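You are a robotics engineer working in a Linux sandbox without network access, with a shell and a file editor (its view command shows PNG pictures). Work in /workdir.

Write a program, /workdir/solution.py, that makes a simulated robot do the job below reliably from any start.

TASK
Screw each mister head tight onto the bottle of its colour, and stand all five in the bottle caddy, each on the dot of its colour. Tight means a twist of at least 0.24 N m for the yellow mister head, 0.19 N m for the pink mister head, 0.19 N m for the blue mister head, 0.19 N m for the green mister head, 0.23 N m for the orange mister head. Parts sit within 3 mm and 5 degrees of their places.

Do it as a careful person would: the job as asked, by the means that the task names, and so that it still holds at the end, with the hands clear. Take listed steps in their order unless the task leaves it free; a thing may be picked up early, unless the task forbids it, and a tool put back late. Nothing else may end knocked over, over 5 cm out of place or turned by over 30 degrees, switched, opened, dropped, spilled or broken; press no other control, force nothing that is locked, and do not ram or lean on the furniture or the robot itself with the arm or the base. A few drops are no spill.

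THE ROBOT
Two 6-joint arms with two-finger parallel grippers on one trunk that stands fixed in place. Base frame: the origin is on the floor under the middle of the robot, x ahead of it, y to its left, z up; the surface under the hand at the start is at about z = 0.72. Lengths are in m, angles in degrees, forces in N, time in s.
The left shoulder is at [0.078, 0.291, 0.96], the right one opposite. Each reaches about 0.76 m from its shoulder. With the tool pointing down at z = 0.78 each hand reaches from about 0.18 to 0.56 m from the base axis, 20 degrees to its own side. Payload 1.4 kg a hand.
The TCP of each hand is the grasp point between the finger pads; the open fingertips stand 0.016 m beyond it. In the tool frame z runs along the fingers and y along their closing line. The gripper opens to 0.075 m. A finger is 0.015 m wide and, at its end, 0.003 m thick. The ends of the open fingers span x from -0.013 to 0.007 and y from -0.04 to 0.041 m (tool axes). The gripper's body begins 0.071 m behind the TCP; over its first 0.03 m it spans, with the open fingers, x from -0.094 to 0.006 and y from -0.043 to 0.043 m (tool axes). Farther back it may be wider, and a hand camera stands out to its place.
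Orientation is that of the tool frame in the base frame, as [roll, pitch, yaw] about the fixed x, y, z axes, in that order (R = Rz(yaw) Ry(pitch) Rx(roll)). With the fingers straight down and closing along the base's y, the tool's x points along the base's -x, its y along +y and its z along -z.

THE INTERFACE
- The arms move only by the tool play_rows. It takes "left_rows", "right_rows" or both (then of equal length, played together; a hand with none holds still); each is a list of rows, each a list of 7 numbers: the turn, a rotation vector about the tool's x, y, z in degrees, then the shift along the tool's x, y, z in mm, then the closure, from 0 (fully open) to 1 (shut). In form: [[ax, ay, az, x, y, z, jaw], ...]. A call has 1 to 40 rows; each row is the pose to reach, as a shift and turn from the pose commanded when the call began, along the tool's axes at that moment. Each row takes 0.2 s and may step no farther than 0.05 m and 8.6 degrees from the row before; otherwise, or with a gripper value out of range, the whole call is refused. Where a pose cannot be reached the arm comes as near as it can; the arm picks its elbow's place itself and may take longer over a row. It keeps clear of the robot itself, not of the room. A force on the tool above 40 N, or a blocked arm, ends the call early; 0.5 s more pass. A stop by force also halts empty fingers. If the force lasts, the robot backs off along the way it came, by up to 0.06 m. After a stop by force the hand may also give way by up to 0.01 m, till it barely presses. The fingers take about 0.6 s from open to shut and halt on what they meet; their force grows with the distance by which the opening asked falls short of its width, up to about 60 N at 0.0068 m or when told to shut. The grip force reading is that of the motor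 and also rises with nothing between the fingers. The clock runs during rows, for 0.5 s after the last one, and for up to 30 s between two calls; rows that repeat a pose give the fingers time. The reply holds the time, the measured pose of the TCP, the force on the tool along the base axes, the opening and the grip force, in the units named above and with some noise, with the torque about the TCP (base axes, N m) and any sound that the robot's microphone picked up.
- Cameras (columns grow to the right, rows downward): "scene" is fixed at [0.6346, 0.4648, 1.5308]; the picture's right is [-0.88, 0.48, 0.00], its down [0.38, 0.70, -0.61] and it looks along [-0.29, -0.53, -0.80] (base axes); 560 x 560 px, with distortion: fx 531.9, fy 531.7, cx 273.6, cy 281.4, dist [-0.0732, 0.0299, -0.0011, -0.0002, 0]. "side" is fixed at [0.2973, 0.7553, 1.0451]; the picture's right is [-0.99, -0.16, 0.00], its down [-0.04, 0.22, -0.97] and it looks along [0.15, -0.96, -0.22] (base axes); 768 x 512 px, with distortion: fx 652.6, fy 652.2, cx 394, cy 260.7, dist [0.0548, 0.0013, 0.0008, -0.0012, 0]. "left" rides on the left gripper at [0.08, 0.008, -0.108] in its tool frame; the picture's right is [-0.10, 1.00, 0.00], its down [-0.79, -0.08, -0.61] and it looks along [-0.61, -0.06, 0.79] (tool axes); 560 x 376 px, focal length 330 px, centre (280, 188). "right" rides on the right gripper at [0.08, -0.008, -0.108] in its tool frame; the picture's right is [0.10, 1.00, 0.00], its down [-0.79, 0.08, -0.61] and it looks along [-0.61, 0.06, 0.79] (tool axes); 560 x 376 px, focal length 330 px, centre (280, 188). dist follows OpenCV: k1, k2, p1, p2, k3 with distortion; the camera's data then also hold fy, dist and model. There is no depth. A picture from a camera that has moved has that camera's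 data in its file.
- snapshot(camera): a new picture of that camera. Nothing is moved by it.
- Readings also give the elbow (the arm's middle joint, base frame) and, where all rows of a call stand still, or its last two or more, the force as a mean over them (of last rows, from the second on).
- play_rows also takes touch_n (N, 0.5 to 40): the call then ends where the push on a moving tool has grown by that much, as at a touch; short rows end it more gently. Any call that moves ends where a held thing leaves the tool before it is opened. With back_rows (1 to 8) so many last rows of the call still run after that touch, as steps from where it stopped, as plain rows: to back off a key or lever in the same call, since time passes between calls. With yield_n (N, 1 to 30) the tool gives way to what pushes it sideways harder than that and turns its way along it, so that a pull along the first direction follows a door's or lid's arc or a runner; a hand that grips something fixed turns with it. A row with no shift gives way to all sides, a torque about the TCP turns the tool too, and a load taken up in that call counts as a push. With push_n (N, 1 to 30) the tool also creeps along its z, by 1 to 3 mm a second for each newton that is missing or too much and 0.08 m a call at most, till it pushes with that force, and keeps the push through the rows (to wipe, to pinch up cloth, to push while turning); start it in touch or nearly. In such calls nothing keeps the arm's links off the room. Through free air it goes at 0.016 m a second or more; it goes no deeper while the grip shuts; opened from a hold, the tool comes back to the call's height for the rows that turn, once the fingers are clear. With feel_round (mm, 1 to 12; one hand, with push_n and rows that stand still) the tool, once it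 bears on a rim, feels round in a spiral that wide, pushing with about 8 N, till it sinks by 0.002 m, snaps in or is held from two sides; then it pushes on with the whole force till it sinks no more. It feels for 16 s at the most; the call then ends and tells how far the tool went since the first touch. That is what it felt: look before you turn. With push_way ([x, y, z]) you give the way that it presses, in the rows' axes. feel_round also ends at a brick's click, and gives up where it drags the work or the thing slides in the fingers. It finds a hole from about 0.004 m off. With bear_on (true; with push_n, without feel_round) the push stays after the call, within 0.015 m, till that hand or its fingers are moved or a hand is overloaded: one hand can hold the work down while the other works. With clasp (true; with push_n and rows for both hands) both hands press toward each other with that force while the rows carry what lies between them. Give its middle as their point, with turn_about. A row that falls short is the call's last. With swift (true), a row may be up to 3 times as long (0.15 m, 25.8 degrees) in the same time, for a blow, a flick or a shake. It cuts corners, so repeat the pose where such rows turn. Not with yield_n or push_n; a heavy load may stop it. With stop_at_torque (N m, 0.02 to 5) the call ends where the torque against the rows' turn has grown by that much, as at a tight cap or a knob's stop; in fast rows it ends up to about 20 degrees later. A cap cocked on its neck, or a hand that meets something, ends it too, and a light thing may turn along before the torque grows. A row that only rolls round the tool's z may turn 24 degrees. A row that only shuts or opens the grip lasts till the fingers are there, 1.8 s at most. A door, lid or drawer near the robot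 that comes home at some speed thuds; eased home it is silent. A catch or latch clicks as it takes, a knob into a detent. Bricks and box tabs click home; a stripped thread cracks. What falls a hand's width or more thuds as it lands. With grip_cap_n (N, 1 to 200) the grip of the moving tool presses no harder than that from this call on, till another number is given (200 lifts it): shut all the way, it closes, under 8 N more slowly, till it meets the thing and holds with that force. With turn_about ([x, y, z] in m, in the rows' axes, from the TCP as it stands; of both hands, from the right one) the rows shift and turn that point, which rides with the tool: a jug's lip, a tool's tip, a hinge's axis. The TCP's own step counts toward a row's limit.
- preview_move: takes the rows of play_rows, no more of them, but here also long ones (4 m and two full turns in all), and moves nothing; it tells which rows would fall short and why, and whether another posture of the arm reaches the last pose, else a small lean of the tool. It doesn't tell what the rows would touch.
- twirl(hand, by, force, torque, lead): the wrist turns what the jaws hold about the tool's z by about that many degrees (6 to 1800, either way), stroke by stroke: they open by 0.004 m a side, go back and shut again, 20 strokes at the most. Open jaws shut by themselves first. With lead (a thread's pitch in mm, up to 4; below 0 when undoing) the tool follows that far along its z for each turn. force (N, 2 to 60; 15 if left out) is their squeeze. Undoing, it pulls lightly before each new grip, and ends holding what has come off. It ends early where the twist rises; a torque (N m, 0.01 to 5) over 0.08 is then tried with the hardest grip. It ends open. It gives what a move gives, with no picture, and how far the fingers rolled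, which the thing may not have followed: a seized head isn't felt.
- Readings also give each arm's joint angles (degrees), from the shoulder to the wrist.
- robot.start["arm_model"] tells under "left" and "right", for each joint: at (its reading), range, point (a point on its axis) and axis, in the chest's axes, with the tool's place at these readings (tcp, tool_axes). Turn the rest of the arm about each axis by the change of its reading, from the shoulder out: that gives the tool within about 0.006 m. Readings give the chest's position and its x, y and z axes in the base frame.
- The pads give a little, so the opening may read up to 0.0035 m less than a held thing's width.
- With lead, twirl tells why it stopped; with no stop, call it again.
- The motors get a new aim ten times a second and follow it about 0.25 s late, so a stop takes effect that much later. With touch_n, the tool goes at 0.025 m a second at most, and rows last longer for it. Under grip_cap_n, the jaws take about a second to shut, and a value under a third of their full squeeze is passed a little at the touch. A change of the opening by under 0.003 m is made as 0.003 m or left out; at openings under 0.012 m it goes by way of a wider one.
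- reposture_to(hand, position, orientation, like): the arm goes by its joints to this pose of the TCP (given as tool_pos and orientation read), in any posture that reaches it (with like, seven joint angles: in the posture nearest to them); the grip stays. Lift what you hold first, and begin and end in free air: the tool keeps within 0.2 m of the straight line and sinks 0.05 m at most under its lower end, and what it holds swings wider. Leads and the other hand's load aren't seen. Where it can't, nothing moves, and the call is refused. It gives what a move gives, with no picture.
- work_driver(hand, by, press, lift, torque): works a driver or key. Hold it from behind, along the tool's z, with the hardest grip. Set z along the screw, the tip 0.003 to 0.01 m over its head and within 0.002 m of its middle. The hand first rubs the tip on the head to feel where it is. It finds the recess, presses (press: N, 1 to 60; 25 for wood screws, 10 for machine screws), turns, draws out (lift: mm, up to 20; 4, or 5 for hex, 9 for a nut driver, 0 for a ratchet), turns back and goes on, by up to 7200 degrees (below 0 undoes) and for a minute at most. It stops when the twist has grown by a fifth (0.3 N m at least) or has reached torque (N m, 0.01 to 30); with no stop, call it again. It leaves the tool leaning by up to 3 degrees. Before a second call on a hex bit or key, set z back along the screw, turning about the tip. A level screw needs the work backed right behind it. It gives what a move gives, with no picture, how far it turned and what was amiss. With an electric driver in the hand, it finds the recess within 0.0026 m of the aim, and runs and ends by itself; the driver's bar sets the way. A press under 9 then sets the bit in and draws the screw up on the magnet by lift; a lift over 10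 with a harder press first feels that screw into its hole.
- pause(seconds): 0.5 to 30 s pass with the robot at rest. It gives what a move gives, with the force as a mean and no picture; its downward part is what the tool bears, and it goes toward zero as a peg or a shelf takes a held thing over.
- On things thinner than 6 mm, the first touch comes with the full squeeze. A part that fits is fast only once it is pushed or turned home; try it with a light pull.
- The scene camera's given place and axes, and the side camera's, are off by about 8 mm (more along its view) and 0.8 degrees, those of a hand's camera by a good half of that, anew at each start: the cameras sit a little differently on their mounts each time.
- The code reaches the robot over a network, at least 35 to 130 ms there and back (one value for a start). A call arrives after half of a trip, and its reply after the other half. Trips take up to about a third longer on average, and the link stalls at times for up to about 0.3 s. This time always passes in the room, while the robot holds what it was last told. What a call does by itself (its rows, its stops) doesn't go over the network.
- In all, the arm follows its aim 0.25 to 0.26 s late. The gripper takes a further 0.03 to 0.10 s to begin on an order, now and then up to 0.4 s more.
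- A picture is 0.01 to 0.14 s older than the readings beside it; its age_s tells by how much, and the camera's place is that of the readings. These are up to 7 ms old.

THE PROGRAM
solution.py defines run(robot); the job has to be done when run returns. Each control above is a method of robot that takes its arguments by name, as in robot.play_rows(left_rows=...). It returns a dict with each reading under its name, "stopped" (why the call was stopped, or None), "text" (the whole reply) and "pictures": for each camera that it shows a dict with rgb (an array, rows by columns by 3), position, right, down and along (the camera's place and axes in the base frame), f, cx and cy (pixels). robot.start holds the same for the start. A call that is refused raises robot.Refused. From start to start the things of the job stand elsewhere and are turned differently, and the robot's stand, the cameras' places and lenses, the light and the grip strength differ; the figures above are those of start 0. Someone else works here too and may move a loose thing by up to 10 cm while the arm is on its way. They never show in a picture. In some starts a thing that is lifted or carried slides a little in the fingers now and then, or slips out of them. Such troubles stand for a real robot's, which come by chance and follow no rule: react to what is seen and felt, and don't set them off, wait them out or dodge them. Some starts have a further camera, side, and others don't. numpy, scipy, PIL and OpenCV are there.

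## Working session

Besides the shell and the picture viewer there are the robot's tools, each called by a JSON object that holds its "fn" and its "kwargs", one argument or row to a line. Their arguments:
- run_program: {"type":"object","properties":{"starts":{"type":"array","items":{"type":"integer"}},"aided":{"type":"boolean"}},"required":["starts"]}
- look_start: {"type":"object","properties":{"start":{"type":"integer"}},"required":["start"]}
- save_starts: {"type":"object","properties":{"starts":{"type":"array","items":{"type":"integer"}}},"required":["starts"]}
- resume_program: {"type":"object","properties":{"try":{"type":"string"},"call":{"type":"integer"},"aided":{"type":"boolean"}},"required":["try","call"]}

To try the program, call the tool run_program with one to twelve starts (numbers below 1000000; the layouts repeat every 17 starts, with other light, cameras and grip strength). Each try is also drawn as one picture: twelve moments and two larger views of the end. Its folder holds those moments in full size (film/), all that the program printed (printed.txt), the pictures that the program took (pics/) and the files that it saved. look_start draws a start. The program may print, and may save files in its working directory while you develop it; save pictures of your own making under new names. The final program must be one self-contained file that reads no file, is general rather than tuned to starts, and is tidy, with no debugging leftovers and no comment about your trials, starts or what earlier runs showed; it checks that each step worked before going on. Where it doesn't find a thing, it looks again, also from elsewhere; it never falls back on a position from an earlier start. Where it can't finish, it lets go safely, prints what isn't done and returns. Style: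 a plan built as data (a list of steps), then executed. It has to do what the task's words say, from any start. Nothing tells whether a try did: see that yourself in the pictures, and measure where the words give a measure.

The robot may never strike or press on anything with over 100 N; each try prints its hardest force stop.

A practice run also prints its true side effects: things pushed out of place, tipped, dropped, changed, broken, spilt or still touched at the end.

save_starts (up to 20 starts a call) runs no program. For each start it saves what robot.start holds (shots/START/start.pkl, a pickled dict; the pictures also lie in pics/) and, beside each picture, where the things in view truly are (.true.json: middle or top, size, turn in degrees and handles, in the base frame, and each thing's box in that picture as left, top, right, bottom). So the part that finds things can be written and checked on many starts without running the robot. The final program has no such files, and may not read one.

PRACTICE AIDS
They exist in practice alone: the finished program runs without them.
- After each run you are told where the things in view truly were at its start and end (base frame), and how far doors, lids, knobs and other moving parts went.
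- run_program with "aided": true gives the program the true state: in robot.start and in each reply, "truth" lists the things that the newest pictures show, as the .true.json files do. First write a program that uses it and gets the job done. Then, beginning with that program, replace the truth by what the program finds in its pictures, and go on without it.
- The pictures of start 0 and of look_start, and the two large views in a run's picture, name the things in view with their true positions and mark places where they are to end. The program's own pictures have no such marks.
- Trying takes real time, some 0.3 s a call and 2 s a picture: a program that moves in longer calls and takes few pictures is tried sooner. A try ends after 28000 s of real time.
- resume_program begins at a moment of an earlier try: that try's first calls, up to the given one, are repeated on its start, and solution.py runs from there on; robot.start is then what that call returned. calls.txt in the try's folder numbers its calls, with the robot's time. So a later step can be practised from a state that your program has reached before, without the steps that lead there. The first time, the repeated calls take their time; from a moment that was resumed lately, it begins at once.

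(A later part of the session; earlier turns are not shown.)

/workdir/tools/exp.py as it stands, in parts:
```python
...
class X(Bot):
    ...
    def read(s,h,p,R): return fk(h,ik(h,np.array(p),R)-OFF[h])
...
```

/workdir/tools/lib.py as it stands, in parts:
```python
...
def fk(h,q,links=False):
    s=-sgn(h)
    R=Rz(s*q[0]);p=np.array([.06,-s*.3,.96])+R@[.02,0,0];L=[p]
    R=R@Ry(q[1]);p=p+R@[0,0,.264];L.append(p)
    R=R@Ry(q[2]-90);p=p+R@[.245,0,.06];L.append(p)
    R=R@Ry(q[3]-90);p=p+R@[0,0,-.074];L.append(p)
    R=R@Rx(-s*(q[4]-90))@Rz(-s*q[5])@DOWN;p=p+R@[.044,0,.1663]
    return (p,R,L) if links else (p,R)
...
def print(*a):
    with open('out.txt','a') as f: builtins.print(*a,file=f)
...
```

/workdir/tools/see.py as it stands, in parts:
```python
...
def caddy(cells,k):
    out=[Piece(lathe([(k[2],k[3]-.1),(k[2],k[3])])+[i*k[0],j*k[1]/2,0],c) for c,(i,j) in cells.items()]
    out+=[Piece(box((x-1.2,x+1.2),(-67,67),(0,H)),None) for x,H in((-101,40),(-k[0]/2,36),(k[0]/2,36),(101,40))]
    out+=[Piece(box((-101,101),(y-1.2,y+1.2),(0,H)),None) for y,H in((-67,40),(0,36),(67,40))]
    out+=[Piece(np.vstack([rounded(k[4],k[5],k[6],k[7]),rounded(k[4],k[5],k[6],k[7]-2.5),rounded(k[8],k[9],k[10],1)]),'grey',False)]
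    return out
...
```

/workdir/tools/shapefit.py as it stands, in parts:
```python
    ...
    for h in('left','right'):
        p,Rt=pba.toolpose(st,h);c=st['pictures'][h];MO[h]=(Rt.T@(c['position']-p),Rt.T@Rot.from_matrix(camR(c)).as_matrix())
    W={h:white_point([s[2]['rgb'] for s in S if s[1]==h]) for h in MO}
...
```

```bash
mkdir -p /workdir/src; cd /workdir/src; cat > a_geometry.py <<'EOF'
"""Screws five mister heads onto their bottles and stands them on their dots in the caddy.

The hand cameras find everything by fitting small 3-D models to their pictures; the first pictures also
calibrate the arms. Each bottle is brought to a free spot that both arms reach and gets its head there.
One hand then holds it while the other turns the head tight, and it is set on its dot by sight.
Lengths are in m (shapes in mm), angles in degrees; a pose is a 4 x 4 matrix in the base frame.
"""
import itertools
import math
from collections import Counter, namedtuple

import cv2
import numpy as np
from numpy.linalg import inv, norm
from scipy.spatial import ConvexHull
from scipy.spatial.transform import Rotation

TABLE = 0.72
TIGHT = {"yellow": 0.24, "pink": 0.19, "blue": 0.19, "green": 0.19, "orange": 0.23}


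class Trouble(Exception):
    """A step did not work out; `redo` names the step of that colour from which to take it up again."""

    def __init__(self, why, redo=None):
        super().__init__(why)
        self.redo = redo


# ---------------------------------------------------------------- poses and kinematics

X, Y, Z = range(3)
DOWN = np.diag([-1.0, 1, -1, 1])
JOINT_MIN = np.array([-148, -88, 24, -88, 2, -118.0])
JOINT_MAX = np.array([173, 118, 175, 88, 178, 118.0])


def turn(axis, degrees):
    angle, i, j = np.radians(degrees), (axis + 1) % 3, (axis + 2) % 3
    pose = np.zeros(np.shape(angle) + (4, 4)) + np.eye(4)
    pose[..., i, i] = pose[..., j, j] = np.cos(angle)
    pose[..., j, i], pose[..., i, j] = np.sin(angle), -np.sin(angle)
    return pose


def shift(x=0.0, y=0.0, z=0.0):
    offset = np.stack(np.broadcast_arrays(x, y, z), -1)
    pose = np.zeros(offset.shape[:-1] + (4, 4)) + np.eye(4)
    pose[..., :3, 3] = offset
    return pose


def make_pose(position, rotation):
    pose = shift(*position)
    pose[:3, :3] = rotation.as_matrix()
    return pose


def moved(pose, step):
    """The pose after a step: a shift and a rotation vector about its own origin, both in outer axes."""
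    rotation = Rotation.from_rotvec(step[3:], degrees=True) * Rotation.from_matrix(pose[:3, :3])
    return make_pose(pose[:3, 3] + step[:3], rotation)


def step_between(a, b):
    """The step that `moved` needs to take pose a to pose b."""
    rotation = Rotation.from_matrix(b[..., :3, :3] @ np.swapaxes(a[..., :3, :3], -1, -2))
    return np.concatenate([b[..., :3, 3] - a[..., :3, 3], rotation.as_rotvec(degrees=True)], -1)


def apply(pose, points):
    return points @ np.swapaxes(pose[..., :3, :3], -1, -2) + pose[..., None, :3, 3]


def yaw_of(pose):
    return np.degrees(np.arctan2(pose[..., 1, 0], pose[..., 0, 0]))


def tilt_of(pose):
    return math.degrees(math.acos(np.clip(pose[2, 2], -1, 1)))


def wrap(degrees):
    return (degrees + 180) % 360 - 180


def standing(xy, yaw=0.0, z=TABLE):
    return shift(xy[0], xy[1], z) @ turn(Z, yaw)


def pointing(heading, pitch=0.0):
    """Tool orientation: fingers down, then pitched forward toward the heading."""
    return turn(Z, heading) @ turn(Y, -np.asarray(pitch, float)) @ DOWN


def link_poses(side, joints):
    """Upper arm, forearm, wrist and tool for joint angles of shape (..., 6); side is 1 on the left."""
    q = np.moveaxis(joints, -1, 0)
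    upper = shift(0.06, 0.3 * side, 0.96) @ turn(Z, -side * q[0]) @ shift(x=0.02) @ turn(Y, q[1])
    fore = upper @ shift(z=0.264) @ turn(Y, q[2] - 90)
    wrist = fore @ shift(0.245, 0, 0.06) @ turn(Y, q[3] - 90)
    hand = wrist @ shift(z=-0.074) @ turn(X, side * (q[4] - 90)) @ turn(Z, side * q[5])
    return upper, fore, wrist, hand @ DOWN @ shift(0.044, 0, 0.1663)


def solve_joints(side, tool):
    """Joint angles for tool poses; beyond its reach the arm comes out straight, which is out of range."""
    hand = tool @ shift(-0.044, 0, -0.1663) @ DOWN
    x, y, z = np.moveaxis(hand[..., :3, 3] - [0.06, 0.3 * side, 0.96], -1, 0)
    swing = np.arctan2(y, x)
    m = turn(Z, -np.degrees(swing)) @ hand
    pitch = np.arctan2(m[..., 0, 2], m[..., 2, 2])
    out, up = np.hypot(x, y) - 0.02 + 0.074 * np.sin(pitch), z + 0.074 * np.cos(pitch)
    span, upper, fore = np.hypot(out, up), 0.264, math.hypot(0.245, 0.06)
    lift = np.arccos(np.clip((span**2 + upper**2 - fore**2) / (2 * upper * span), -1, 1))
    bend = np.arccos(np.clip((span**2 - upper**2 - fore**2) / (2 * upper * fore), -1, 1))
    shoulder, elbow = np.arctan2(out, up) - lift, bend + math.atan2(0.06, 0.245)
    lean, roll = np.arcsin(np.clip(m[..., 1, 2], -1, 1)), np.arctan2(m[..., 1, 0], m[..., 1, 1])
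    return np.degrees(np.stack([-side * swing, shoulder, elbow, pitch - shoulder - elbow + np.pi,
                                np.pi / 2 - side * lean, side * roll], -1))


def joint_margin(joints):
    return np.minimum(joints - JOINT_MIN, JOINT_MAX - joints).min(-1)


EOF
cat > b_shapes.py <<'EOF'
# ---------------------------------------------------------------- shapes

CELL_PITCH = 0.068
CELLS = [(i * CELL_PITCH, j * CELL_PITCH / 2) for j in (1, -1) for i in (-1, 0, 1)]
CADDY_FLOOR = 0.0035
COLLAR_IN_STAND = 0.0815    # height of a head's collar over the table while it waits in its stand
COLLAR_RESTING = 0.0825     # and over the bottle's foot, before and after it is screwed down
COLLAR_TIGHT = 0.0777
TUBE = 0.066


class Part:
    """A convex piece of a thing. Without a colour it only hides; a hollow one only has an outline."""

    def __init__(self, points_mm, colour=None, hollow=False):
        self.points, self.colour, self.hollow = np.array(points_mm, float) / 1000, colour, hollow
        self.planes = np.unique(ConvexHull(self.points).equations.round(6), axis=0)
        self.centre = self.points.mean(0)
        self.radius = norm(self.points - self.centre, axis=1).max()

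    def depth(self, eye, rays):
        """How far along each unit ray from the eye the part begins."""
        depth = np.full(len(rays), np.inf)
        to_centre = self.centre - eye
        near = np.nonzero(to_centre @ to_centre - np.maximum(rays @ to_centre, 0) ** 2 < self.radius**2)[0]
        if len(near) and not self.hollow:
            slope = rays[near] @ self.planes[:, :3].T + 1e-12
            reach = -(self.planes[:, :3] @ eye + self.planes[:, 3]) / slope
            enter = np.where(slope < 0, reach, -np.inf).max(1)
            leave = np.where(slope > 0, reach, np.inf).min(1)
            depth[near] = np.where((enter < leave) & (leave > 0), enter, np.inf)
        return depth


# parts are what the cameras see; blocks (middle, half sizes, corner radius) and balls are for keeping clear.
Shape = namedtuple("Shape", "parts blocks balls")


def lathe(profile, sides=32):
    angle = np.arange(sides) * 2 * np.pi / sides
    return np.vstack([np.c_[r * np.cos(angle), r * np.sin(angle), np.full(sides, z)] for r, z in profile])


def box(xs, ys, zs):
    return np.array(list(itertools.product(xs, ys, zs)), float)


def chain(a, b, radius, count):
    return [[*point, radius] for point in np.linspace(a, b, count)]


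def make_shape(parts, blocks_mm, balls_mm):
    return Shape(parts, np.reshape(blocks_mm, (-1, 7)) / 1000, np.reshape(balls_mm, (-1, 4)) / 1000)


def bottle_shape(colour):
    """Origin in the middle of the foot."""
    parts = [Part(lathe([(25.5, 0), (26.5, 2), (26.7, 6), (28.5, 20), (29, 34.7)]), "white"),
             Part(lathe([(29, 34.7), (29, 45.7)]), colour),
             Part(lathe([(29, 45.7), (29, 48.4), (28.4, 50.3), (22, 57), (16.5, 63.6)]), "white"),
             Part(lathe([(16.6, 63.6), (14.5, 77.4)]), "white"),
             Part(lathe([(11.8, 77.4), (11.8, 91.6)]), "white")]
    balls = [[0, 0, 30, 29], [0, 0, 66, 17], [0, 0, 82, 13]]
    balls += [[*point, 8] for point in lathe([(20, 8), (21, 48)], 8)]
    return make_shape(parts, [[0, 0, 28, 29, 29, 28, 29], [0, 0, 74, 16, 16, 18, 16]], balls)


def head_shape(colour, lift=0.0):
    """Origin on the axis, `lift` below the collar; the nozzle points along x."""
    x, z = np.array([(-20.9, 33.3), (-17.3, 45.2), (-14.7, 47.2), (0.1, 49.3), (12.8, 50.7), (34.6, 48.6),
                     (35, 35.7), (-10.4, 25.6)]).T
    shroud = [np.c_[x - bevel * np.sign(x - 5), np.full(8, y), z - bevel * np.sign(z - 40)]
              for y, bevel in ((-9.5, 0.8), (9.5, 0.8), (-8, 0), (8, 0))]
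    trigger = [box(xs, (-4.8, 4.8), (z,)) for xs, z in (((15.7, 27.2), 32), ((32,), 15), ((33.4, 37.9), -1.9))]
    pieces = [(lathe([(15, 0), (15.3, 2), (15.3, 13.5), (13.7, 16.9)]), colour),
              (lathe([(10, 16.9), (10, 32)], 16), "white"),
              (np.vstack(shroud), "white"),
              (lathe([(6.1, 34.8), (6.1, 43.7), (4.6, 45.2)], 16)[:, ::-1] + [0, 0, 42.1], colour),
              (np.vstack(trigger), colour)]
    up = np.array([0, 0, 1000 * lift])
    blocks = np.array([[0, 0, 16, 15.5, 15.5, 16, 15.5], [12, 0, 40, 33.5, 9.5, 11.5, 4], [27, 0, 15, 11, 5, 17, 2]])
    balls = np.array(chain([-12, 0, 41], [38, 0, 41], 11, 6) + chain([24, 0, 26], [35, 0, 2], 6, 4)
                     + chain([0, 0, -63], [0, 0, -10], 3, 6) + [[0, 0, 10, 17]])
    blocks[:, :3] += up
    balls[:, :3] += up
    return make_shape([Part(points + up, hue) for points, hue in pieces], blocks, balls)


def mister_shape(colour, collar):
    """A bottle with its head on."""
    bottle, head = bottle_shape(colour), head_shape(colour, collar)
    return Shape(bottle.parts[:-1] + head.parts, np.vstack([bottle.blocks, head.blocks]),
                 np.vstack([bottle.balls, head.balls]))


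def caddy_shape(cells):
    """Origin under the middle, x along the long side; cells gives each colour's place."""
    arc = np.radians(np.arange(0, 91, 15))
    corner = np.c_[90.3 + 14 * np.cos(arc), 56.2 + 14 * np.sin(arc), np.ones(len(arc))]
    shell = [corner * [i, j, z] for i in (1, -1) for j in (1, -1) for z in (1, 39.3)]
    parts = [Part(lathe([(22.2, 3.8), (22.2, 3.9)]) + [1000 * x, 1000 * y, 0], colour)
             for colour, (x, y) in cells.items()]
    parts += [Part(box((x - 1.2, x + 1.2), (-67, 67), (0, 38))) for x in (-101, -34, 34, 101)]
    parts += [Part(box((-101, 101), (y - 1.2, y + 1.2), (0, 38))) for y in (-67, 0, 67)]
    parts.append(Part(np.vstack(shell), "grey", hollow=True))
    return make_shape(parts, [0, 0, 20, 104, 70, 20, 14], [])


def finger_part():
    """The finger on the tool's +y side, with its pad at y = 0."""
    return Part(np.vstack([box((-14, 8), (-1, 4), (17,)), box((-94, 12), (-1, 26), (-62,))]))


def hand_balls(opening):
    """Balls round the hand, in the tool frame; those of the finger ends come first."""
    tips, rest = [], chain([-44, 0, -166], [-44, 0, -110], 33, 3) + chain([-10, 0, -128], [75, 0, -128], 9, 5)
    rest.append([95, 0, -128, 21])
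    for x in (-78, -44, -10):
        rest += chain([x, -32, -82], [x, 32, -82], 21, 3)
    for side in (-1, 1):
        y = side * 500 * opening
        tips += [[-3, y + side * 2, 7, 10], [-6, y + side * 3, -8, 12]]
        for out, back, z, radius, count in ((6, -24, -26, 13, 2), (10, -44, -45, 14, 3), (11, -84, -61, 14, 5)):
            rest += chain([-4, y + side * out, z], [back, y + side * out, z], radius, count)
    return np.array(tips + rest) / 1000


FINGER = finger_part()
LINK_BALLS = [np.array(balls) / 1000 for balls in (chain([0, 0, 130], [0, 0, 264], 40, 3),
                                                  chain([0, 0, 50], [245, 0, 60], 42, 6),
                                                  [[45, 0, -25, 40], [60, 0, -74, 42]])]
POST = np.array([[0, 0, 48, 10, 10, 48, 10], [0, 0, 5, 44, 44, 5, 44]]) / 1000
TRUNK = np.array([[-90, 0, 430, 250, 440, 430, 10], [0, 0, 1200, 50, 50, 400, 20]]) / 1000


def block_distance(blocks, points):
    """Distance from points (..., 3) to the nearest of some upright blocks with rounded corners."""
    over = abs(points[..., None, :] - blocks[:, :3]) - blocks[:, 3:6]
    x, y = over[..., 0] + blocks[:, 6], over[..., 1] + blocks[:, 6]
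    side = np.hypot(np.maximum(x, 0), np.maximum(y, 0)) + np.minimum(np.maximum(x, y), 0) - blocks[:, 6]
    outside = np.hypot(np.maximum(side, 0), np.maximum(over[..., 2], 0))
    return (outside + np.minimum(np.maximum(side, over[..., 2]), 0)).min(-1)


# How far a thing may be from where it is believed to be, as a step (shift and rotation vector).
ON_TABLE = np.array([0.01, 0.01, 1e-5, 0.01, 0.01, 10])
PERCHED = np.array([0.01, 0.01, 0.001, 1.5, 1.5, 10])
IN_HAND = np.array([0.003, 0.003, 0.003, 2.5, 2.5, 2.5])


class Thing:
    """A bottle, head, mister (the two joined) or the caddy."""

    def __init__(self, kind, colour, shape, pose, slack=ON_TABLE):
        self.kind, self.colour, self.shape, self.pose, self.slack = kind, colour, shape, pose, slack
        self.holder = None

    def __str__(self):
        return f"the {self.colour} {self.kind}" if self.colour else f"the {self.kind}"

    @property
    def xy(self):
        return self.pose[:2, 3]

    @property
    def hues(self):
        return sorted({part.colour for part in self.shape.parts} & set(TIGHT))


EOF
cat > c_vision.py <<'EOF'
# ---------------------------------------------------------------- seeing

# Hue, its tolerance and the least saturation of each colour in a white-balanced picture.
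HUES = {"yellow": (54, 12, 0.5), "pink": (326, 22, 0.22), "blue": (212, 22, 0.45), "green": (125, 35, 0.4),
        "orange": (22, 7, 0.72)}
WORK_AREA = np.array([[0.18, -0.4], [0.76, 0.42]])
CALIBRATION_SLACK = np.array([2.0] * 6 + [0.004] * 3 + [0.5] * 3)    # joint offsets, then the camera's mount
PLAY_SLACK = np.array([0.12, 0.15, 0.15, 0.2, 0.3, 0.2])            # of the joints, from picture to picture
MATCHED = 0.5

# Each point of the thing should appear on the line through its pixel that is square to its normal.
Sighting = namedtuple("Sighting", "view thing points pixels normals spread")


def ramp(value, zero, one):
    return np.clip((value - zero) / (one - zero), 0, 1)


def white_point(pictures):
    pixels = np.concatenate([rgb[::3, ::3].reshape(-1, 3) for rgb in pictures]).astype(np.float32)
    pixels = pixels[pixels.max(1) < 250]
    darkest = pixels.min(1)
    return np.median(pixels[darkest >= np.percentile(darkest, 93)], 0)


class View:
    """One picture of a hand camera, with the state of the arms when it was taken."""

    def __init__(self, arm, picture, other_arm):
        self.arm, self.rgb, self.focal = arm, picture["rgb"], picture["f"]
        self.size = np.array(self.rgb.shape[1::-1])
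        self.middle = np.array([picture["cx"], picture["cy"]]) - 0.5
        self.joints = solve_joints(arm.side, camera_pose(picture) @ inv(arm.given_mount))
        self.play, self.opening = np.zeros(6), arm.opening
        self.other_balls = other_arm.balls(other_arm.joints(), loaded=False)
        self.update()

    def update(self):
        self.tool = link_poses(self.arm.side, self.joints + self.arm.offsets + self.play)[-1]
        self.camera = self.tool @ self.arm.mount
        self.to_camera, self.eye = inv(self.camera), self.camera[:3, 3]

    def develop(self):
        """Rates each pixel for each colour."""
        self.image = cv2.GaussianBlur(self.rgb.astype(np.float32), (0, 0), 0.7) / self.arm.white
        hue, saturation, value = cv2.split(cv2.cvtColor(self.image, cv2.COLOR_RGB2HSV))
        self.maps = {colour: ramp(abs(wrap(hue - middle)), 1.4 * width, 0.6 * width)
                     * ramp(saturation, least - 0.12, least + 0.12) * ramp(value, 0.12, 0.25)
                     for colour, (middle, width, least) in HUES.items()}
        self.maps["white"] = ramp(saturation, 0.4, 0.15) * ramp(value, 0.3, 0.5)
        self.maps["grey"] = ramp(saturation, 0.5, 0.25) * ramp(value, 0.7, 0.55)

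    def project(self, points):
        local = apply(self.to_camera, points)
        return local[:, :2] / np.maximum(local[:, 2:], 0.01) * self.focal + self.middle

    def rays(self, pixels):
        rays = np.c_[(pixels - self.middle) / self.focal, np.ones(len(pixels))] @ self.camera[:3, :3].T
        return rays / norm(rays, axis=1, keepdims=True)

    def on_plane(self, pixel, z):
        ray = self.rays(np.array([pixel]))[0]
        return self.eye + ray * (z - self.eye[2]) / min(ray[2], -0.05)

    def shows(self, part, pose):
        x, y, z = apply(self.to_camera @ pose, part.centre[None])[0]
        return z > 0.03 and (np.abs([x, y]) - 1.5 * part.radius < z * self.size / 2 / self.focal).all()

    def fingers(self):
        return [(FINGER, self.tool @ np.diag([1, side, 1, 1]) @ shift(y=self.opening / 2)) for side in (1, -1)]

    def paint(self, canvas, part, pose, value, corner=(0, 0)):
        pixels = np.clip(self.project(apply(pose, part.points)) - corner, -4000, 4000)
        cv2.fillConvexPoly(canvas, cv2.convexHull((pixels * 8).round().astype(np.int32)), value, shift=3)

    def open_to(self, position, others=()):
        """The pixels where neither the robot nor the other things stand in front of that position."""
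        mask, distance = np.ones(self.size[::-1], np.float32), norm(position - self.eye)
        parts = [(part, thing.pose) for thing in others for part in thing.shape.parts if not part.hollow]
        nearer = [(part, pose) for part, pose in parts
                  if self.shows(part, pose) and norm(apply(pose, part.centre[None]) - self.eye) < distance]
        for part, pose in self.fingers() + nearer:
            self.paint(mask, part, pose, 0)
        centres, radii = self.other_balls[:, :3], self.other_balls[:, 3]
        for (x, y, z), radius in zip(apply(self.to_camera, centres), radii):
            if 0.03 < z and math.hypot(x, y, z) < distance:
                pixel = np.array([x, y]) / z * self.focal + self.middle
                cv2.circle(mask, pixel.round().astype(int).tolist(), int(1.1 * radius / z * self.focal), 0, -1)
        return mask


def camera_pose(picture):
    axes = np.array([picture["right"], picture["down"], picture["along"]]).T
    return make_pose(picture["position"], Rotation.from_matrix(axes))


def cut(image, corner, size):
    """A window of the image, zero where it overhangs."""
    move = np.float32([[1, 0, -corner[0]], [0, 1, -corner[1]]])
    return cv2.warpAffine(image, move, tuple(size.tolist()), flags=cv2.INTER_NEAREST)


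def match(view, shape, pose, hue, mask, reach):
    """Slides a drawing of the shape over the picture.

    Returns the best score (0 to 1), the middle of the coloured parts and the pixel where it fits;
    the score is None where too little of them would be in view.
    """
    coloured = [part for part in shape.parts if part.colour == hue]
    point = np.mean([part.centre for part in coloured], 0)
    pixel = view.project(apply(pose, point[None]))[0]
    if not any(view.shows(part, pose) for part in coloured):
        return None, point, pixel
    drawn = np.vstack([part.points for part in shape.parts if part.colour in (hue, "white")])
    pixels = np.clip(view.project(apply(pose, drawn)), -100, view.size + 100)
    corner = pixels.min(0).astype(int) - 8
    size = pixels.max(0).astype(int) + 9 - corner
    drawing, eye_height = np.zeros(size[::-1], np.uint8), (inv(pose) @ view.camera)[2, 3]
    for part in sorted(shape.parts, key=lambda part: -abs(part.centre[2] - eye_height)):
        if part.colour in (hue, "white", None):
            view.paint(drawing, part, pose, {hue: 1, "white": 2, None: 0}[part.colour], corner)
    window = cv2.dilate((drawing > 0).astype(np.uint8), np.ones((15, 15)))
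    visible, colour, white = (cut(image, corner - reach, size + 2 * reach)
                              for image in (mask, view.maps[hue], view.maps["white"]))

    def overlap(image, stencil):
        return cv2.matchTemplate(image * visible, stencil.astype(np.float32), cv2.TM_CCORR)

    expected, enough = overlap(1, drawing == 1), max(40, 0.4 * (drawing == 1).sum())
    score = 2 * overlap(colour, drawing == 1) / (expected + overlap(colour, window) + 1)
    score *= 0.3 + 0.7 * (overlap(white, drawing == 2) + 1) / (overlap(1, drawing == 2) + 1)
    score[expected < enough] = 0
    row, column = np.unravel_index(score.argmax(), score.shape)
    if score[row, column] < MATCHED and expected[reach, reach] < 1.5 * enough:
        return None, point, pixel
    return float(score[row, column]), point, pixel + [column - reach, row - reach]


def candidates(view, thing, near=None):
    """Upright poses, with their scores, in which the thing would explain a patch of its colour."""
    patches = (view.maps[thing.colour] > 0.5).astype(np.uint8)
    _, _, stats, middles = cv2.connectedComponentsWithStats(cv2.dilate(patches, np.ones((3, 3))))
    z = TABLE + (COLLAR_IN_STAND if thing.kind == "head" else 0)
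    anchor = next(part for part in thing.shape.parts if part.colour == thing.colour).centre[2]
    found = []
    for index in 1 + np.argsort(-stats[1:, cv2.CC_STAT_AREA])[:8]:
        seed = view.on_plane(middles[index], z + anchor)
        scale = view.focal / norm(seed - view.eye)
        inside = (WORK_AREA[0] < seed[:2]).all() and (seed[:2] < WORK_AREA[1]).all()
        if not inside or not 8e-5 < stats[index, cv2.CC_STAT_AREA] / scale**2 < 3e-3:
            continue
        if near is not None and norm(seed[:2] - near) > 0.18:
            continue
        mask, xy = view.open_to(seed), seed[:2]
        yaws, reach = [0] if thing.kind == "bottle" else range(0, 360, 20), int(0.03 * scale) + 4
        for _ in range(2):
            tries = [(match(view, thing.shape, standing(xy, yaw, z), thing.colour, mask, reach), yaw)
                     for yaw in yaws]
            (score, point, pixel), yaw = max(tries, key=lambda entry: entry[0][0] or 0)
            if (score or 0) < 0.3:
                break
            xy = view.on_plane(pixel, z + point[2])[:2] - apply(turn(Z, yaw), point[None])[0, :2]
            yaws, reach = [0] if thing.kind == "bottle" else yaw + np.arange(-12, 13, 6), 6
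        else:
            found.append((score, standing(xy, yaw, z)))
    return found


def caddy_candidate(view, hues):
    """The best fit of the caddy's grid to dots of these colours: score, pose and the cell of each colour."""
    grain = 0.004
    xs, ys = (np.arange(low, high, grain) for low, high in WORK_AREA.T)
    ground = np.stack(np.broadcast_arrays(xs[:, None], ys, TABLE + CADDY_FLOOR), -1)
    pixels = view.project(ground.reshape(-1, 3)).reshape(len(xs), len(ys), 2).astype(np.float32)
    radius = np.hypot(*np.mgrid[-8:9, -8:9]) * grain
    disc, ring = radius < 0.021, (radius > 0.025) & (radius < 0.033)
    kernel = np.float32(disc / disc.sum() - ring / ring.sum())
    dots = np.array([cv2.filter2D(cv2.remap(view.maps[hue], pixels, None, cv2.INTER_LINEAR), -1, kernel)
                     for hue in hues])
    dots = np.pad(np.sqrt(np.maximum(dots, 0)), ((0, 0), (20, 20), (20, 20)))
    best = (-1, None, None)
    for yaw in range(-180, 0, 3):
        offsets = (np.array(CELLS) @ turn(Z, yaw)[:2, :2].T / grain).round().astype(int) + 20
        layers = np.array([dots[:, i:i + len(xs), j:j + len(ys)] for i, j in offsets])
        score = layers.max(0).mean(0)
        i, j = np.unravel_index(score.argmax(), score.shape)
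        cells = {hue: CELLS[k] for hue, k in zip(hues, layers[:, :, i, j].argmax(0))}
        if score[i, j] > best[0] and len(set(cells.values())) == len(hues):
            best = (score[i, j], standing((xs[i], ys[j]), yaw), cells)
    return best


def colour_sightings(view, things, reach):
    """Where the coloured parts of the things appear, within reach pixels of where they are expected."""
    sightings = []
    for thing in things:
        mask = view.open_to(thing.pose[:3, 3], [other for other in things if other is not thing])
        for hue in thing.hues:
            score, point, pixel = match(view, thing.shape, thing.pose, hue, mask, reach)
            if (score or 0) > MATCHED:
                sightings.append(Sighting(view, thing, np.tile(point, (2, 1)), np.tile(pixel, (2, 1)),
                                          np.eye(2), 2.0))
    return sightings


def part_outline(view, part, pose):
    """Points every few pixels round the part's silhouette: on the part, in the picture, and the normals."""
    world = apply(pose, part.points)
    pixels, depth = view.project(world), apply(view.to_camera, world)[:, 2]
    a = cv2.convexHull(pixels.astype(np.float32), returnPoints=False).ravel()
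    b = np.roll(a, -1)
    sides = pixels[b] - pixels[a]
    lengths = norm(sides, axis=1)
    ends = np.cumsum(lengths)
    along = np.arange(2, ends[-1] if depth.min() > 0.02 else 0, 4)
    i = np.searchsorted(ends, along)
    a, b, t = a[i], b[i], (along - ends[i]) / lengths[i] + 1
    t = (t * depth[a] / (t * depth[a] + (1 - t) * depth[b]))[:, None]
    points = part.points[a] * (1 - t) + part.points[b] * t
    spots, normals = view.project(apply(pose, points)), sides[i, ::-1] * [1, -1] / lengths[i, None]
    normals *= np.sign(((spots - pixels.mean(0)) * normals).sum(1))[:, None]
    return np.c_[points, spots, normals][((spots > 4) & (spots < view.size - 5)).all(1)]


def find_edges(view, colour, pixels, normals, reach):
    """How far along each normal the colour really ends, and whether a clear edge was found."""
    offsets = np.arange(-reach - 4, reach + 4.01, 0.5)
    probes = (pixels[:, None] + normals[:, None] * offsets[:, None]).astype(np.float32)
    profile, rgb = (cv2.remap(image, probes, None, cv2.INTER_LINEAR, borderMode=cv2.BORDER_REPLICATE)
                    for image in (view.maps[colour], view.image))
    drop = cv2.filter2D(profile, -1, np.float32([[0.2] * 5 + [0] * 3 + [-0.2] * 5]))
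    contrast = norm(np.roll(rgb, -2, 1) - np.roll(rgb, 2, 1), axis=2)
    rows = np.arange(len(pixels))
    k = (drop * (1 - 0.25 * abs(offsets) / reach) * (abs(offsets) <= reach)).argmax(1)
    clear = drop[rows, k] > 0.45
    nearby = np.clip(k[:, None] + np.arange(-3, 4), 3, len(offsets) - 4)
    k = nearby[rows, contrast[rows[:, None], nearby].argmax(1)]
    before, peak, after = (contrast[rows, k + d] for d in (-1, 0, 1))
    fraction = 0.25 * (before - after) / np.minimum(before - 2 * peak + after, -1e-6)
    return offsets[k] + fraction, clear & (peak >= before) & (peak >= after)


def edge_sightings(view, things, fitted, reach):
    """Where the visible outlines of the fitted things appear; all things may hide them."""
    entries = [(part, thing.pose, thing) for thing in things for part in thing.shape.parts
               if view.shows(part, thing.pose)] + [(part, pose, None) for part, pose in view.fingers()]
    outlines = {k: part_outline(view, part, pose) for k, (part, pose, thing) in enumerate(entries)
                if thing in fitted and part.colour}
    if not sum(map(len, outlines.values())):
        return []
    own = np.concatenate([np.full(len(outline), k) for k, outline in outlines.items()])
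    points, pixels, normals = np.split(np.vstack(list(outlines.values())), [3, 5], axis=1)
    distance = np.concatenate([norm(apply(entries[k][1], outline[:, :3]) - view.eye, axis=1)
                               for k, outline in outlines.items()])
    rays = view.rays(np.vstack([pixels + side * normals for side in (-1.5, 1, 3)]))
    depths = [part.depth((inv(pose) @ view.camera)[:3, 3], rays @ pose[:3, :3]) for part, pose, _ in entries]
    towards = view.other_balls[:, :3] - view.eye
    ahead = rays @ towards.T
    hit = (ahead > 0) & ((towards**2).sum(1) - ahead**2 < view.other_balls[:, 3] ** 2)
    depths = np.array(depths + [np.where(hit, ahead, 9.0).min(1)])
    first, depth = depths.argmin(0).reshape(3, -1), depths.min(0).reshape(3, -1)
    colours = np.array([part.colour or "" for part, _, _ in entries] + [""])
    owners = np.array([id(thing) for _, _, thing in entries] + [0])
    hollow = np.array([part.hollow for part, _, _ in entries])
    usable = np.where(hollow[own], (owners[first[0]] == owners[own]) | (depth[0] > distance), first[0] == own)
    usable &= ((colours[first[1:]] != colours[own]) & (depth[1:] > distance - 0.004)).all(0)
    for colour in np.unique(colours[own[usable]]):
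        chosen = np.nonzero(usable & (colours[own] == colour))[0]
        offset, usable[chosen] = find_edges(view, colour, pixels[chosen], normals[chosen], reach)
        pixels[chosen] += normals[chosen] * offset[:, None]
    groups = [(thing, usable & (owners[own] == id(thing))) for thing in fitted]
    return [Sighting(view, thing, points[group], pixels[group], normals[group], 1.5)
            for thing, group in groups if group.sum() >= 8]


def camera_slopes(view):
    """The camera's step for a unit change of each joint and of each number of its mount."""
    tools = link_poses(view.arm.side, view.joints + view.arm.offsets + view.play + 0.01 * np.eye(6))[-1]
    by_joints = step_between(view.camera, tools @ view.arm.mount).T / 0.01
    return np.c_[by_joints, np.kron(np.eye(2), view.tool[:3, :3])]


def adjust(sightings, believed, tolerance, calibrate):
    """One robust least-squares step on the things' poses, the views' play and, if asked, the calibration."""
    views = list(dict.fromkeys(sighting.view for sighting in sightings))
    things = list(dict.fromkeys(sighting.thing for sighting in sightings))
    arms = list(dict.fromkeys(view.arm for view in views)) if calibrate else []
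    priors = ([(view, view.play, PLAY_SLACK) for view in views]
              + [(thing, step_between(believed[thing], thing.pose), thing.slack) for thing in things]
              + [(arm, arm.calibration, CALIBRATION_SLACK) for arm in arms])
    if not priors:
        return
    owners, values, slacks = zip(*priors)
    ends = np.cumsum([len(slack) for slack in slacks])
    span = {owner: slice(end - len(slack), end) for owner, slack, end in zip(owners, slacks, ends)}
    scale = np.concatenate(slacks)
    normal, gradient = np.eye(len(scale)), np.concatenate(values) / scale
    slopes = {view: camera_slopes(view) for view in views}
    for view, thing, points, pixels, normals, spread in sightings:
        world = apply(thing.pose, points)
        local = apply(view.to_camera, world)
        error = ((view.project(world) - pixels) * normals).sum(1)
        pull = np.c_[normals, -(normals * local[:, :2]).sum(1) / local[:, 2]] * view.focal / local[:, 2:]
        pull = pull @ view.camera[:3, :3].T
        by_camera = -np.c_[pull, np.radians(np.cross(world - view.eye, pull))] @ slopes[view]
        rows = np.zeros((len(error), len(scale)))
        rows[:, span[thing]] = np.c_[pull, np.radians(np.cross(world - thing.pose[:3, 3], pull))]
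        rows[:, span[view]] = by_camera[:, :6]
        if calibrate:
            rows[:, span[view.arm]] = by_camera
        rows *= scale
        weight = 1 / (1 + (error / tolerance) ** 2) / spread**2
        normal += rows.T @ (rows * weight[:, None])
        gradient += rows.T @ (error * weight)
    step = -np.linalg.solve(normal, gradient) * scale
    for arm in arms:
        arm.calibration = arm.calibration + step[span[arm]]
    for thing in things:
        thing.pose = moved(thing.pose, step[span[thing]])
    for view in views:
        view.play = view.play + step[span[view]]


def fit(views, things, reaches, calibrate=False):
    """Fits the things to the views, by colour first and then by outline; returns those that were seen well."""
    believed = {thing: thing.pose for thing in things}

    def settle(sightings, tolerances):
        for tolerance in tolerances:
            adjust(sightings, believed, tolerance, calibrate)
            for view in views:
                view.update()

    for reach in reaches:
        sightings = [sighting for view in views for sighting in colour_sightings(view, things, reach)]
        settle(sightings, (reach, reach / 3, 3))
    fitted = {sighting.thing for sighting in sightings}
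    for reach in (7, 5, 3, 3):
        sightings = [sighting for view in views for sighting in edge_sightings(view, things, fitted, reach)]
        settle(sightings, (reach / 2, reach / 3))
    edges = Counter()
    for view, thing, points, pixels, normals, _ in sightings:
        edges[thing] += (abs(((view.project(apply(thing.pose, points)) - pixels) * normals).sum(1)) < 1.2).sum()
    seen = {thing for thing in fitted if edges[thing] >= 20}
    for thing in set(things) - seen:
        thing.pose = believed[thing]
    return seen


EOF
cat > /workdir/tools/design.py <<'EOF'
import os
os.environ['OMP_NUM_THREADS']=os.environ['OPENBLAS_NUM_THREADS']='1'
for f in('a_geometry','b_shapes'): exec(open(f'/workdir/src/{f}.py').read())
import sys; sys.path.insert(0,'/workdir/tools')
import lib
rng=np.random.default_rng(0)
for side,h in((1,'left'),(-1,'right')):
    q=rng.uniform([-50,-20,50,-50,40,-100],[50,50,120,70,140,100]);T=link_poses(side,q)[-1];p,R=lib.fk(h,q)
    assert abs(T[:3,3]-p).max()<1e-9 and abs(T[:3,:3]-R).max()<1e-9 and abs(solve_joints(side,T)-q).max()<1e-6
def mount(side):
    a=np.array([[-.1*side,1,0],[-.79,-.08*side,-.61],[-.61,-.06*side,.79]]).T
    return make_pose([.08,.008*side,-.108],Rotation.from_matrix(a))
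# typical points
P=np.array([[.342,.258,.76],[.56,.14,.76],[.26,.23,.76],[.51,.245,.76],[.42,.215,.76],[.35,-.14,.82],[.39,-.185,.82],[.43,-.14,.82],[.475,-.185,.82],[.52,-.14,.82]]+[[.4+a,.04+b,.724] for a in(-.034,.034) for b in(-.068,0,.068)])
G=np.array([[x,y,z] for x,y,z in [(x,y,.76) for x in(.26,.34,.42,.5,.58,.66) for y in(.1,.18,.26)]+[(x,y,.82) for x in(.25,.33,.41,.49,.58) for y in(-.12,-.2)]+[(x,y,.724) for x in(.34,.43,.52) for y in(-.04,.04,.12)]+[(.22,0,.72),(.3,0,.72)]])
def pix(C,P):
    L=apply(inv(C),P);return L[:,:2]/L[:,2:]*330+[280,188],L
def vis(C,P):
    u,L=pix(C,P);d=P-C[:3,3];ang=np.degrees(np.arccos(-d[:,2]/norm(d,axis=1)))
    return (L[:,2]>.1)&(u[:,0]>35)&(u[:,0]<525)&(u[:,1]>30)&((u[:,1]<135)|((abs(u[:,0]-290)<55)&(u[:,1]<290)))&(ang<np.where(P[:,2]<.74,35,58))&((ang>17)|(P[:,2]<.74))&(norm(d,axis=1)<.52)
HB=hand_balls(.075);cands=[]
sl=np.array([2.0]*6+[.004]*3+[.5]*3);pl=np.array([.12,.15,.15,.2,.3,.2]);N=24+2*len(P)
while len(cands)<2500:
    side=rng.choice([1,-1]);v=np.r_[rng.integers(24,48)*.01,rng.integers(-32,36)*.01,rng.integers(93,106)*.01,rng.integers(-30,31)*5,rng.integers(-5,9)*5,rng.integers(-6,7)*5]
    T=shift(*v[:3])@turn(Z,v[3])@turn(Y,-v[4])@turn(X,v[5])@DOWN;q=solve_joints(side,T)
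    if joint_margin(q)<10: continue
    B=apply(T,HB[:,:3])
    if (B[:,2]-HB[:,3]).min()<.915 or (B[:,0]-HB[:,3]).min()<.13 or (B[:,0]+HB[:,3]).max()>.58 or (B[:,1]*side).min()<-.12: continue
    C=T@mount(side);m=vis(C,P)
    if m.sum()<3: continue
    u0,L=pix(C,P[m]);J=np.zeros((m.sum(),2,N+6));o=12*(side<0)
    for j in range(6): J[:,:,o+j]=J[:,:,N+j]=(pix(link_poses(side,q+.01*np.eye(6)[j])[-1]@mount(side),P[m])[0]-u0)/.01
    for j in range(6): e=np.eye(6)[j]*(1e-5 if j<3 else .01);J[:,:,o+6+j]=(pix(T@moved(mount(side),e),P[m])[0]-u0)/e[j]
    for k,i in enumerate(np.nonzero(m)[0]):
        for j in range(2): J[k,:,24+2*i+j]=(pix(C,P[i:i+1]+np.eye(3)[j]*1e-5)[0][0]-u0[k])/1e-5
    J=J.reshape(-1,N+6);H=J.T@J/.35**2;H[N:,N:]+=np.diag(1/pl**2);H=H[:N,:N]-H[:N,N:]@inv(H[N:,N:])@H[N:,:N]
    cands.append((side,v,q,H,vis(C,G)))
H0=np.diag(np.r_[1/sl**2,1/sl**2,np.full(2*len(P),1/.1**2)])
W=[]
for side,T in[(1,shift(.35,.25,.8)@pointing(-10)),(1,shift(.55,.15,.8)@pointing(-15,40)),(1,shift(.255,0,.8)@pointing(-60,20)),(1,shift(.43,.1,.85)@pointing(0,30)),(-1,shift(.4,-.15,.84)@pointing(90,20)),(-1,shift(.255,0,.84)@pointing(130)),(-1,shift(.255,0,.84)@pointing(-40)),(-1,shift(.43,-.03,.85)@pointing(0,30))]:
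    q=solve_joints(side,T);J=np.zeros((6,N));o=12*(side<0);Jq=step_between(T,link_poses(side,q+.01*np.eye(6))[-1]).T/.01
    J[:,o:o+6]=Jq*np.array([500]*3+[1.5]*3)[:,None];W.append(J)
    J=np.zeros((3,N));J[:,o+6:o+9]=1000*np.eye(3);W.append(J)
W=np.vstack(W)
def cost(S,verbose=False):
    Cv=inv(H0+sum(cands[i][3] for i in S));e=np.sqrt(np.einsum('ij,jk,ik->i',W,Cv,W).sum()/8);cov=sum(cands[i][4].astype(int) for i in S)
    if verbose: print(np.sqrt(np.diag(Cv))[:24].reshape(2,12).round(4),cov)
    return e+(np.maximum(3-cov,0)**2).sum()*.02
n=int(sys.argv[1]);S=[i for i,c in enumerate(cands) if c[0]>0][:n]+[i for i,c in enumerate(cands) if c[0]<0][:n]
for it in range(3):
    for k in range(2*n):
        S[k]=min((i for i,c in enumerate(cands) if c[0]==cands[S[k]][0]),key=lambda i:cost(S[:k]+[i]+S[k+1:]))
    print(cost(S))
np.set_printoptions(suppress=True,linewidth=170);cost(S,True)
for i in sorted(S,key=lambda i:(cands[i][0],cands[i][2][5])): print(cands[i][0],tuple(round(float(x),2) for x in cands[i][1]),cands[i][2].round())
EOF
cd /workdir; timeout 500 python3 tools/design.py 7
```

```text
2.911519438973455
2.782004530476548
2.7752400138466395
[[0.2129 0.3523 0.6021 0.4415 0.2201 0.5206 0.001  0.0012 0.0016 0.1424 0.1766 0.4698]
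 [0.2263 0.2921 0.5102 0.3504 0.1927 0.5104 0.0007 0.0012 0.0013 0.167  0.1595 0.4698]] [2 3 3 4 4 4 6 3 3 5 5 3 3 4 3 2 4 2 3 2 6 3 4 4 6 6 3 4 5 5 3 5 6 3 3 2 2 2 4]
-1 (0.45, -0.07, 0.96, 120.0, 5.0, -10.0) [ 35.  32.  68.  69.  86. -85.]
-1 (0.39, 0.0, 0.99, 110.0, 5.0, -15.0) [ 48.  30.  66.  69.  93. -61.]
-1 (0.3, -0.18, 0.96, 100.0, -25.0, -30.0) [ 56.  -4. 126.  52. 128. -53.]
-1 (0.44, -0.09, 0.95, 50.0, 5.0, -15.0) [ 35.  39.  59.  73. 103. -15.]
-1 (0.28, -0.19, 0.96, -30.0, -15.0, 15.0) [  6.   2. 112.  69.  69.  38.]
-1 (0.31, 0.03, 0.96, 5.0, 10.0, 30.0) [42. 15. 97. 41. 72. 39.]
-1 (0.38, -0.14, 0.95, -10.0, 35.0, -30.0) [ 41.  27.  84.  76. 134.  63.]
1 (0.27, 0.34, 0.98, -110.0, -10.0, 5.0) [   8.  -24.  126.   71.   99. -103.]
1 (0.32, -0.01, 1.03, -135.0, -25.0, 30.0) [ 68.  10.  95.  52. 122. -80.]
1 (0.4, -0.05, 0.97, -85.0, 30.0, -10.0) [ 40.  47.  42.  76.  62. -44.]
1 (0.35, 0.21, 0.98, -65.0, 5.0, 15.0) [ 27.   2. 104.  61.  99. -38.]
1 (0.38, 0.05, 0.99, 50.0, -25.0, -25.0) [21. 14. 99. 49. 60. 81.]
1 (0.3, -0.04, 1.0, 50.0, -10.0, -5.0) [45. 25. 72. 77. 81. 96.]
1 (0.43, 0.18, 0.95, 90.0, 10.0, -5.0) [ 17.  21.  85.  72. 101. 106.]
```

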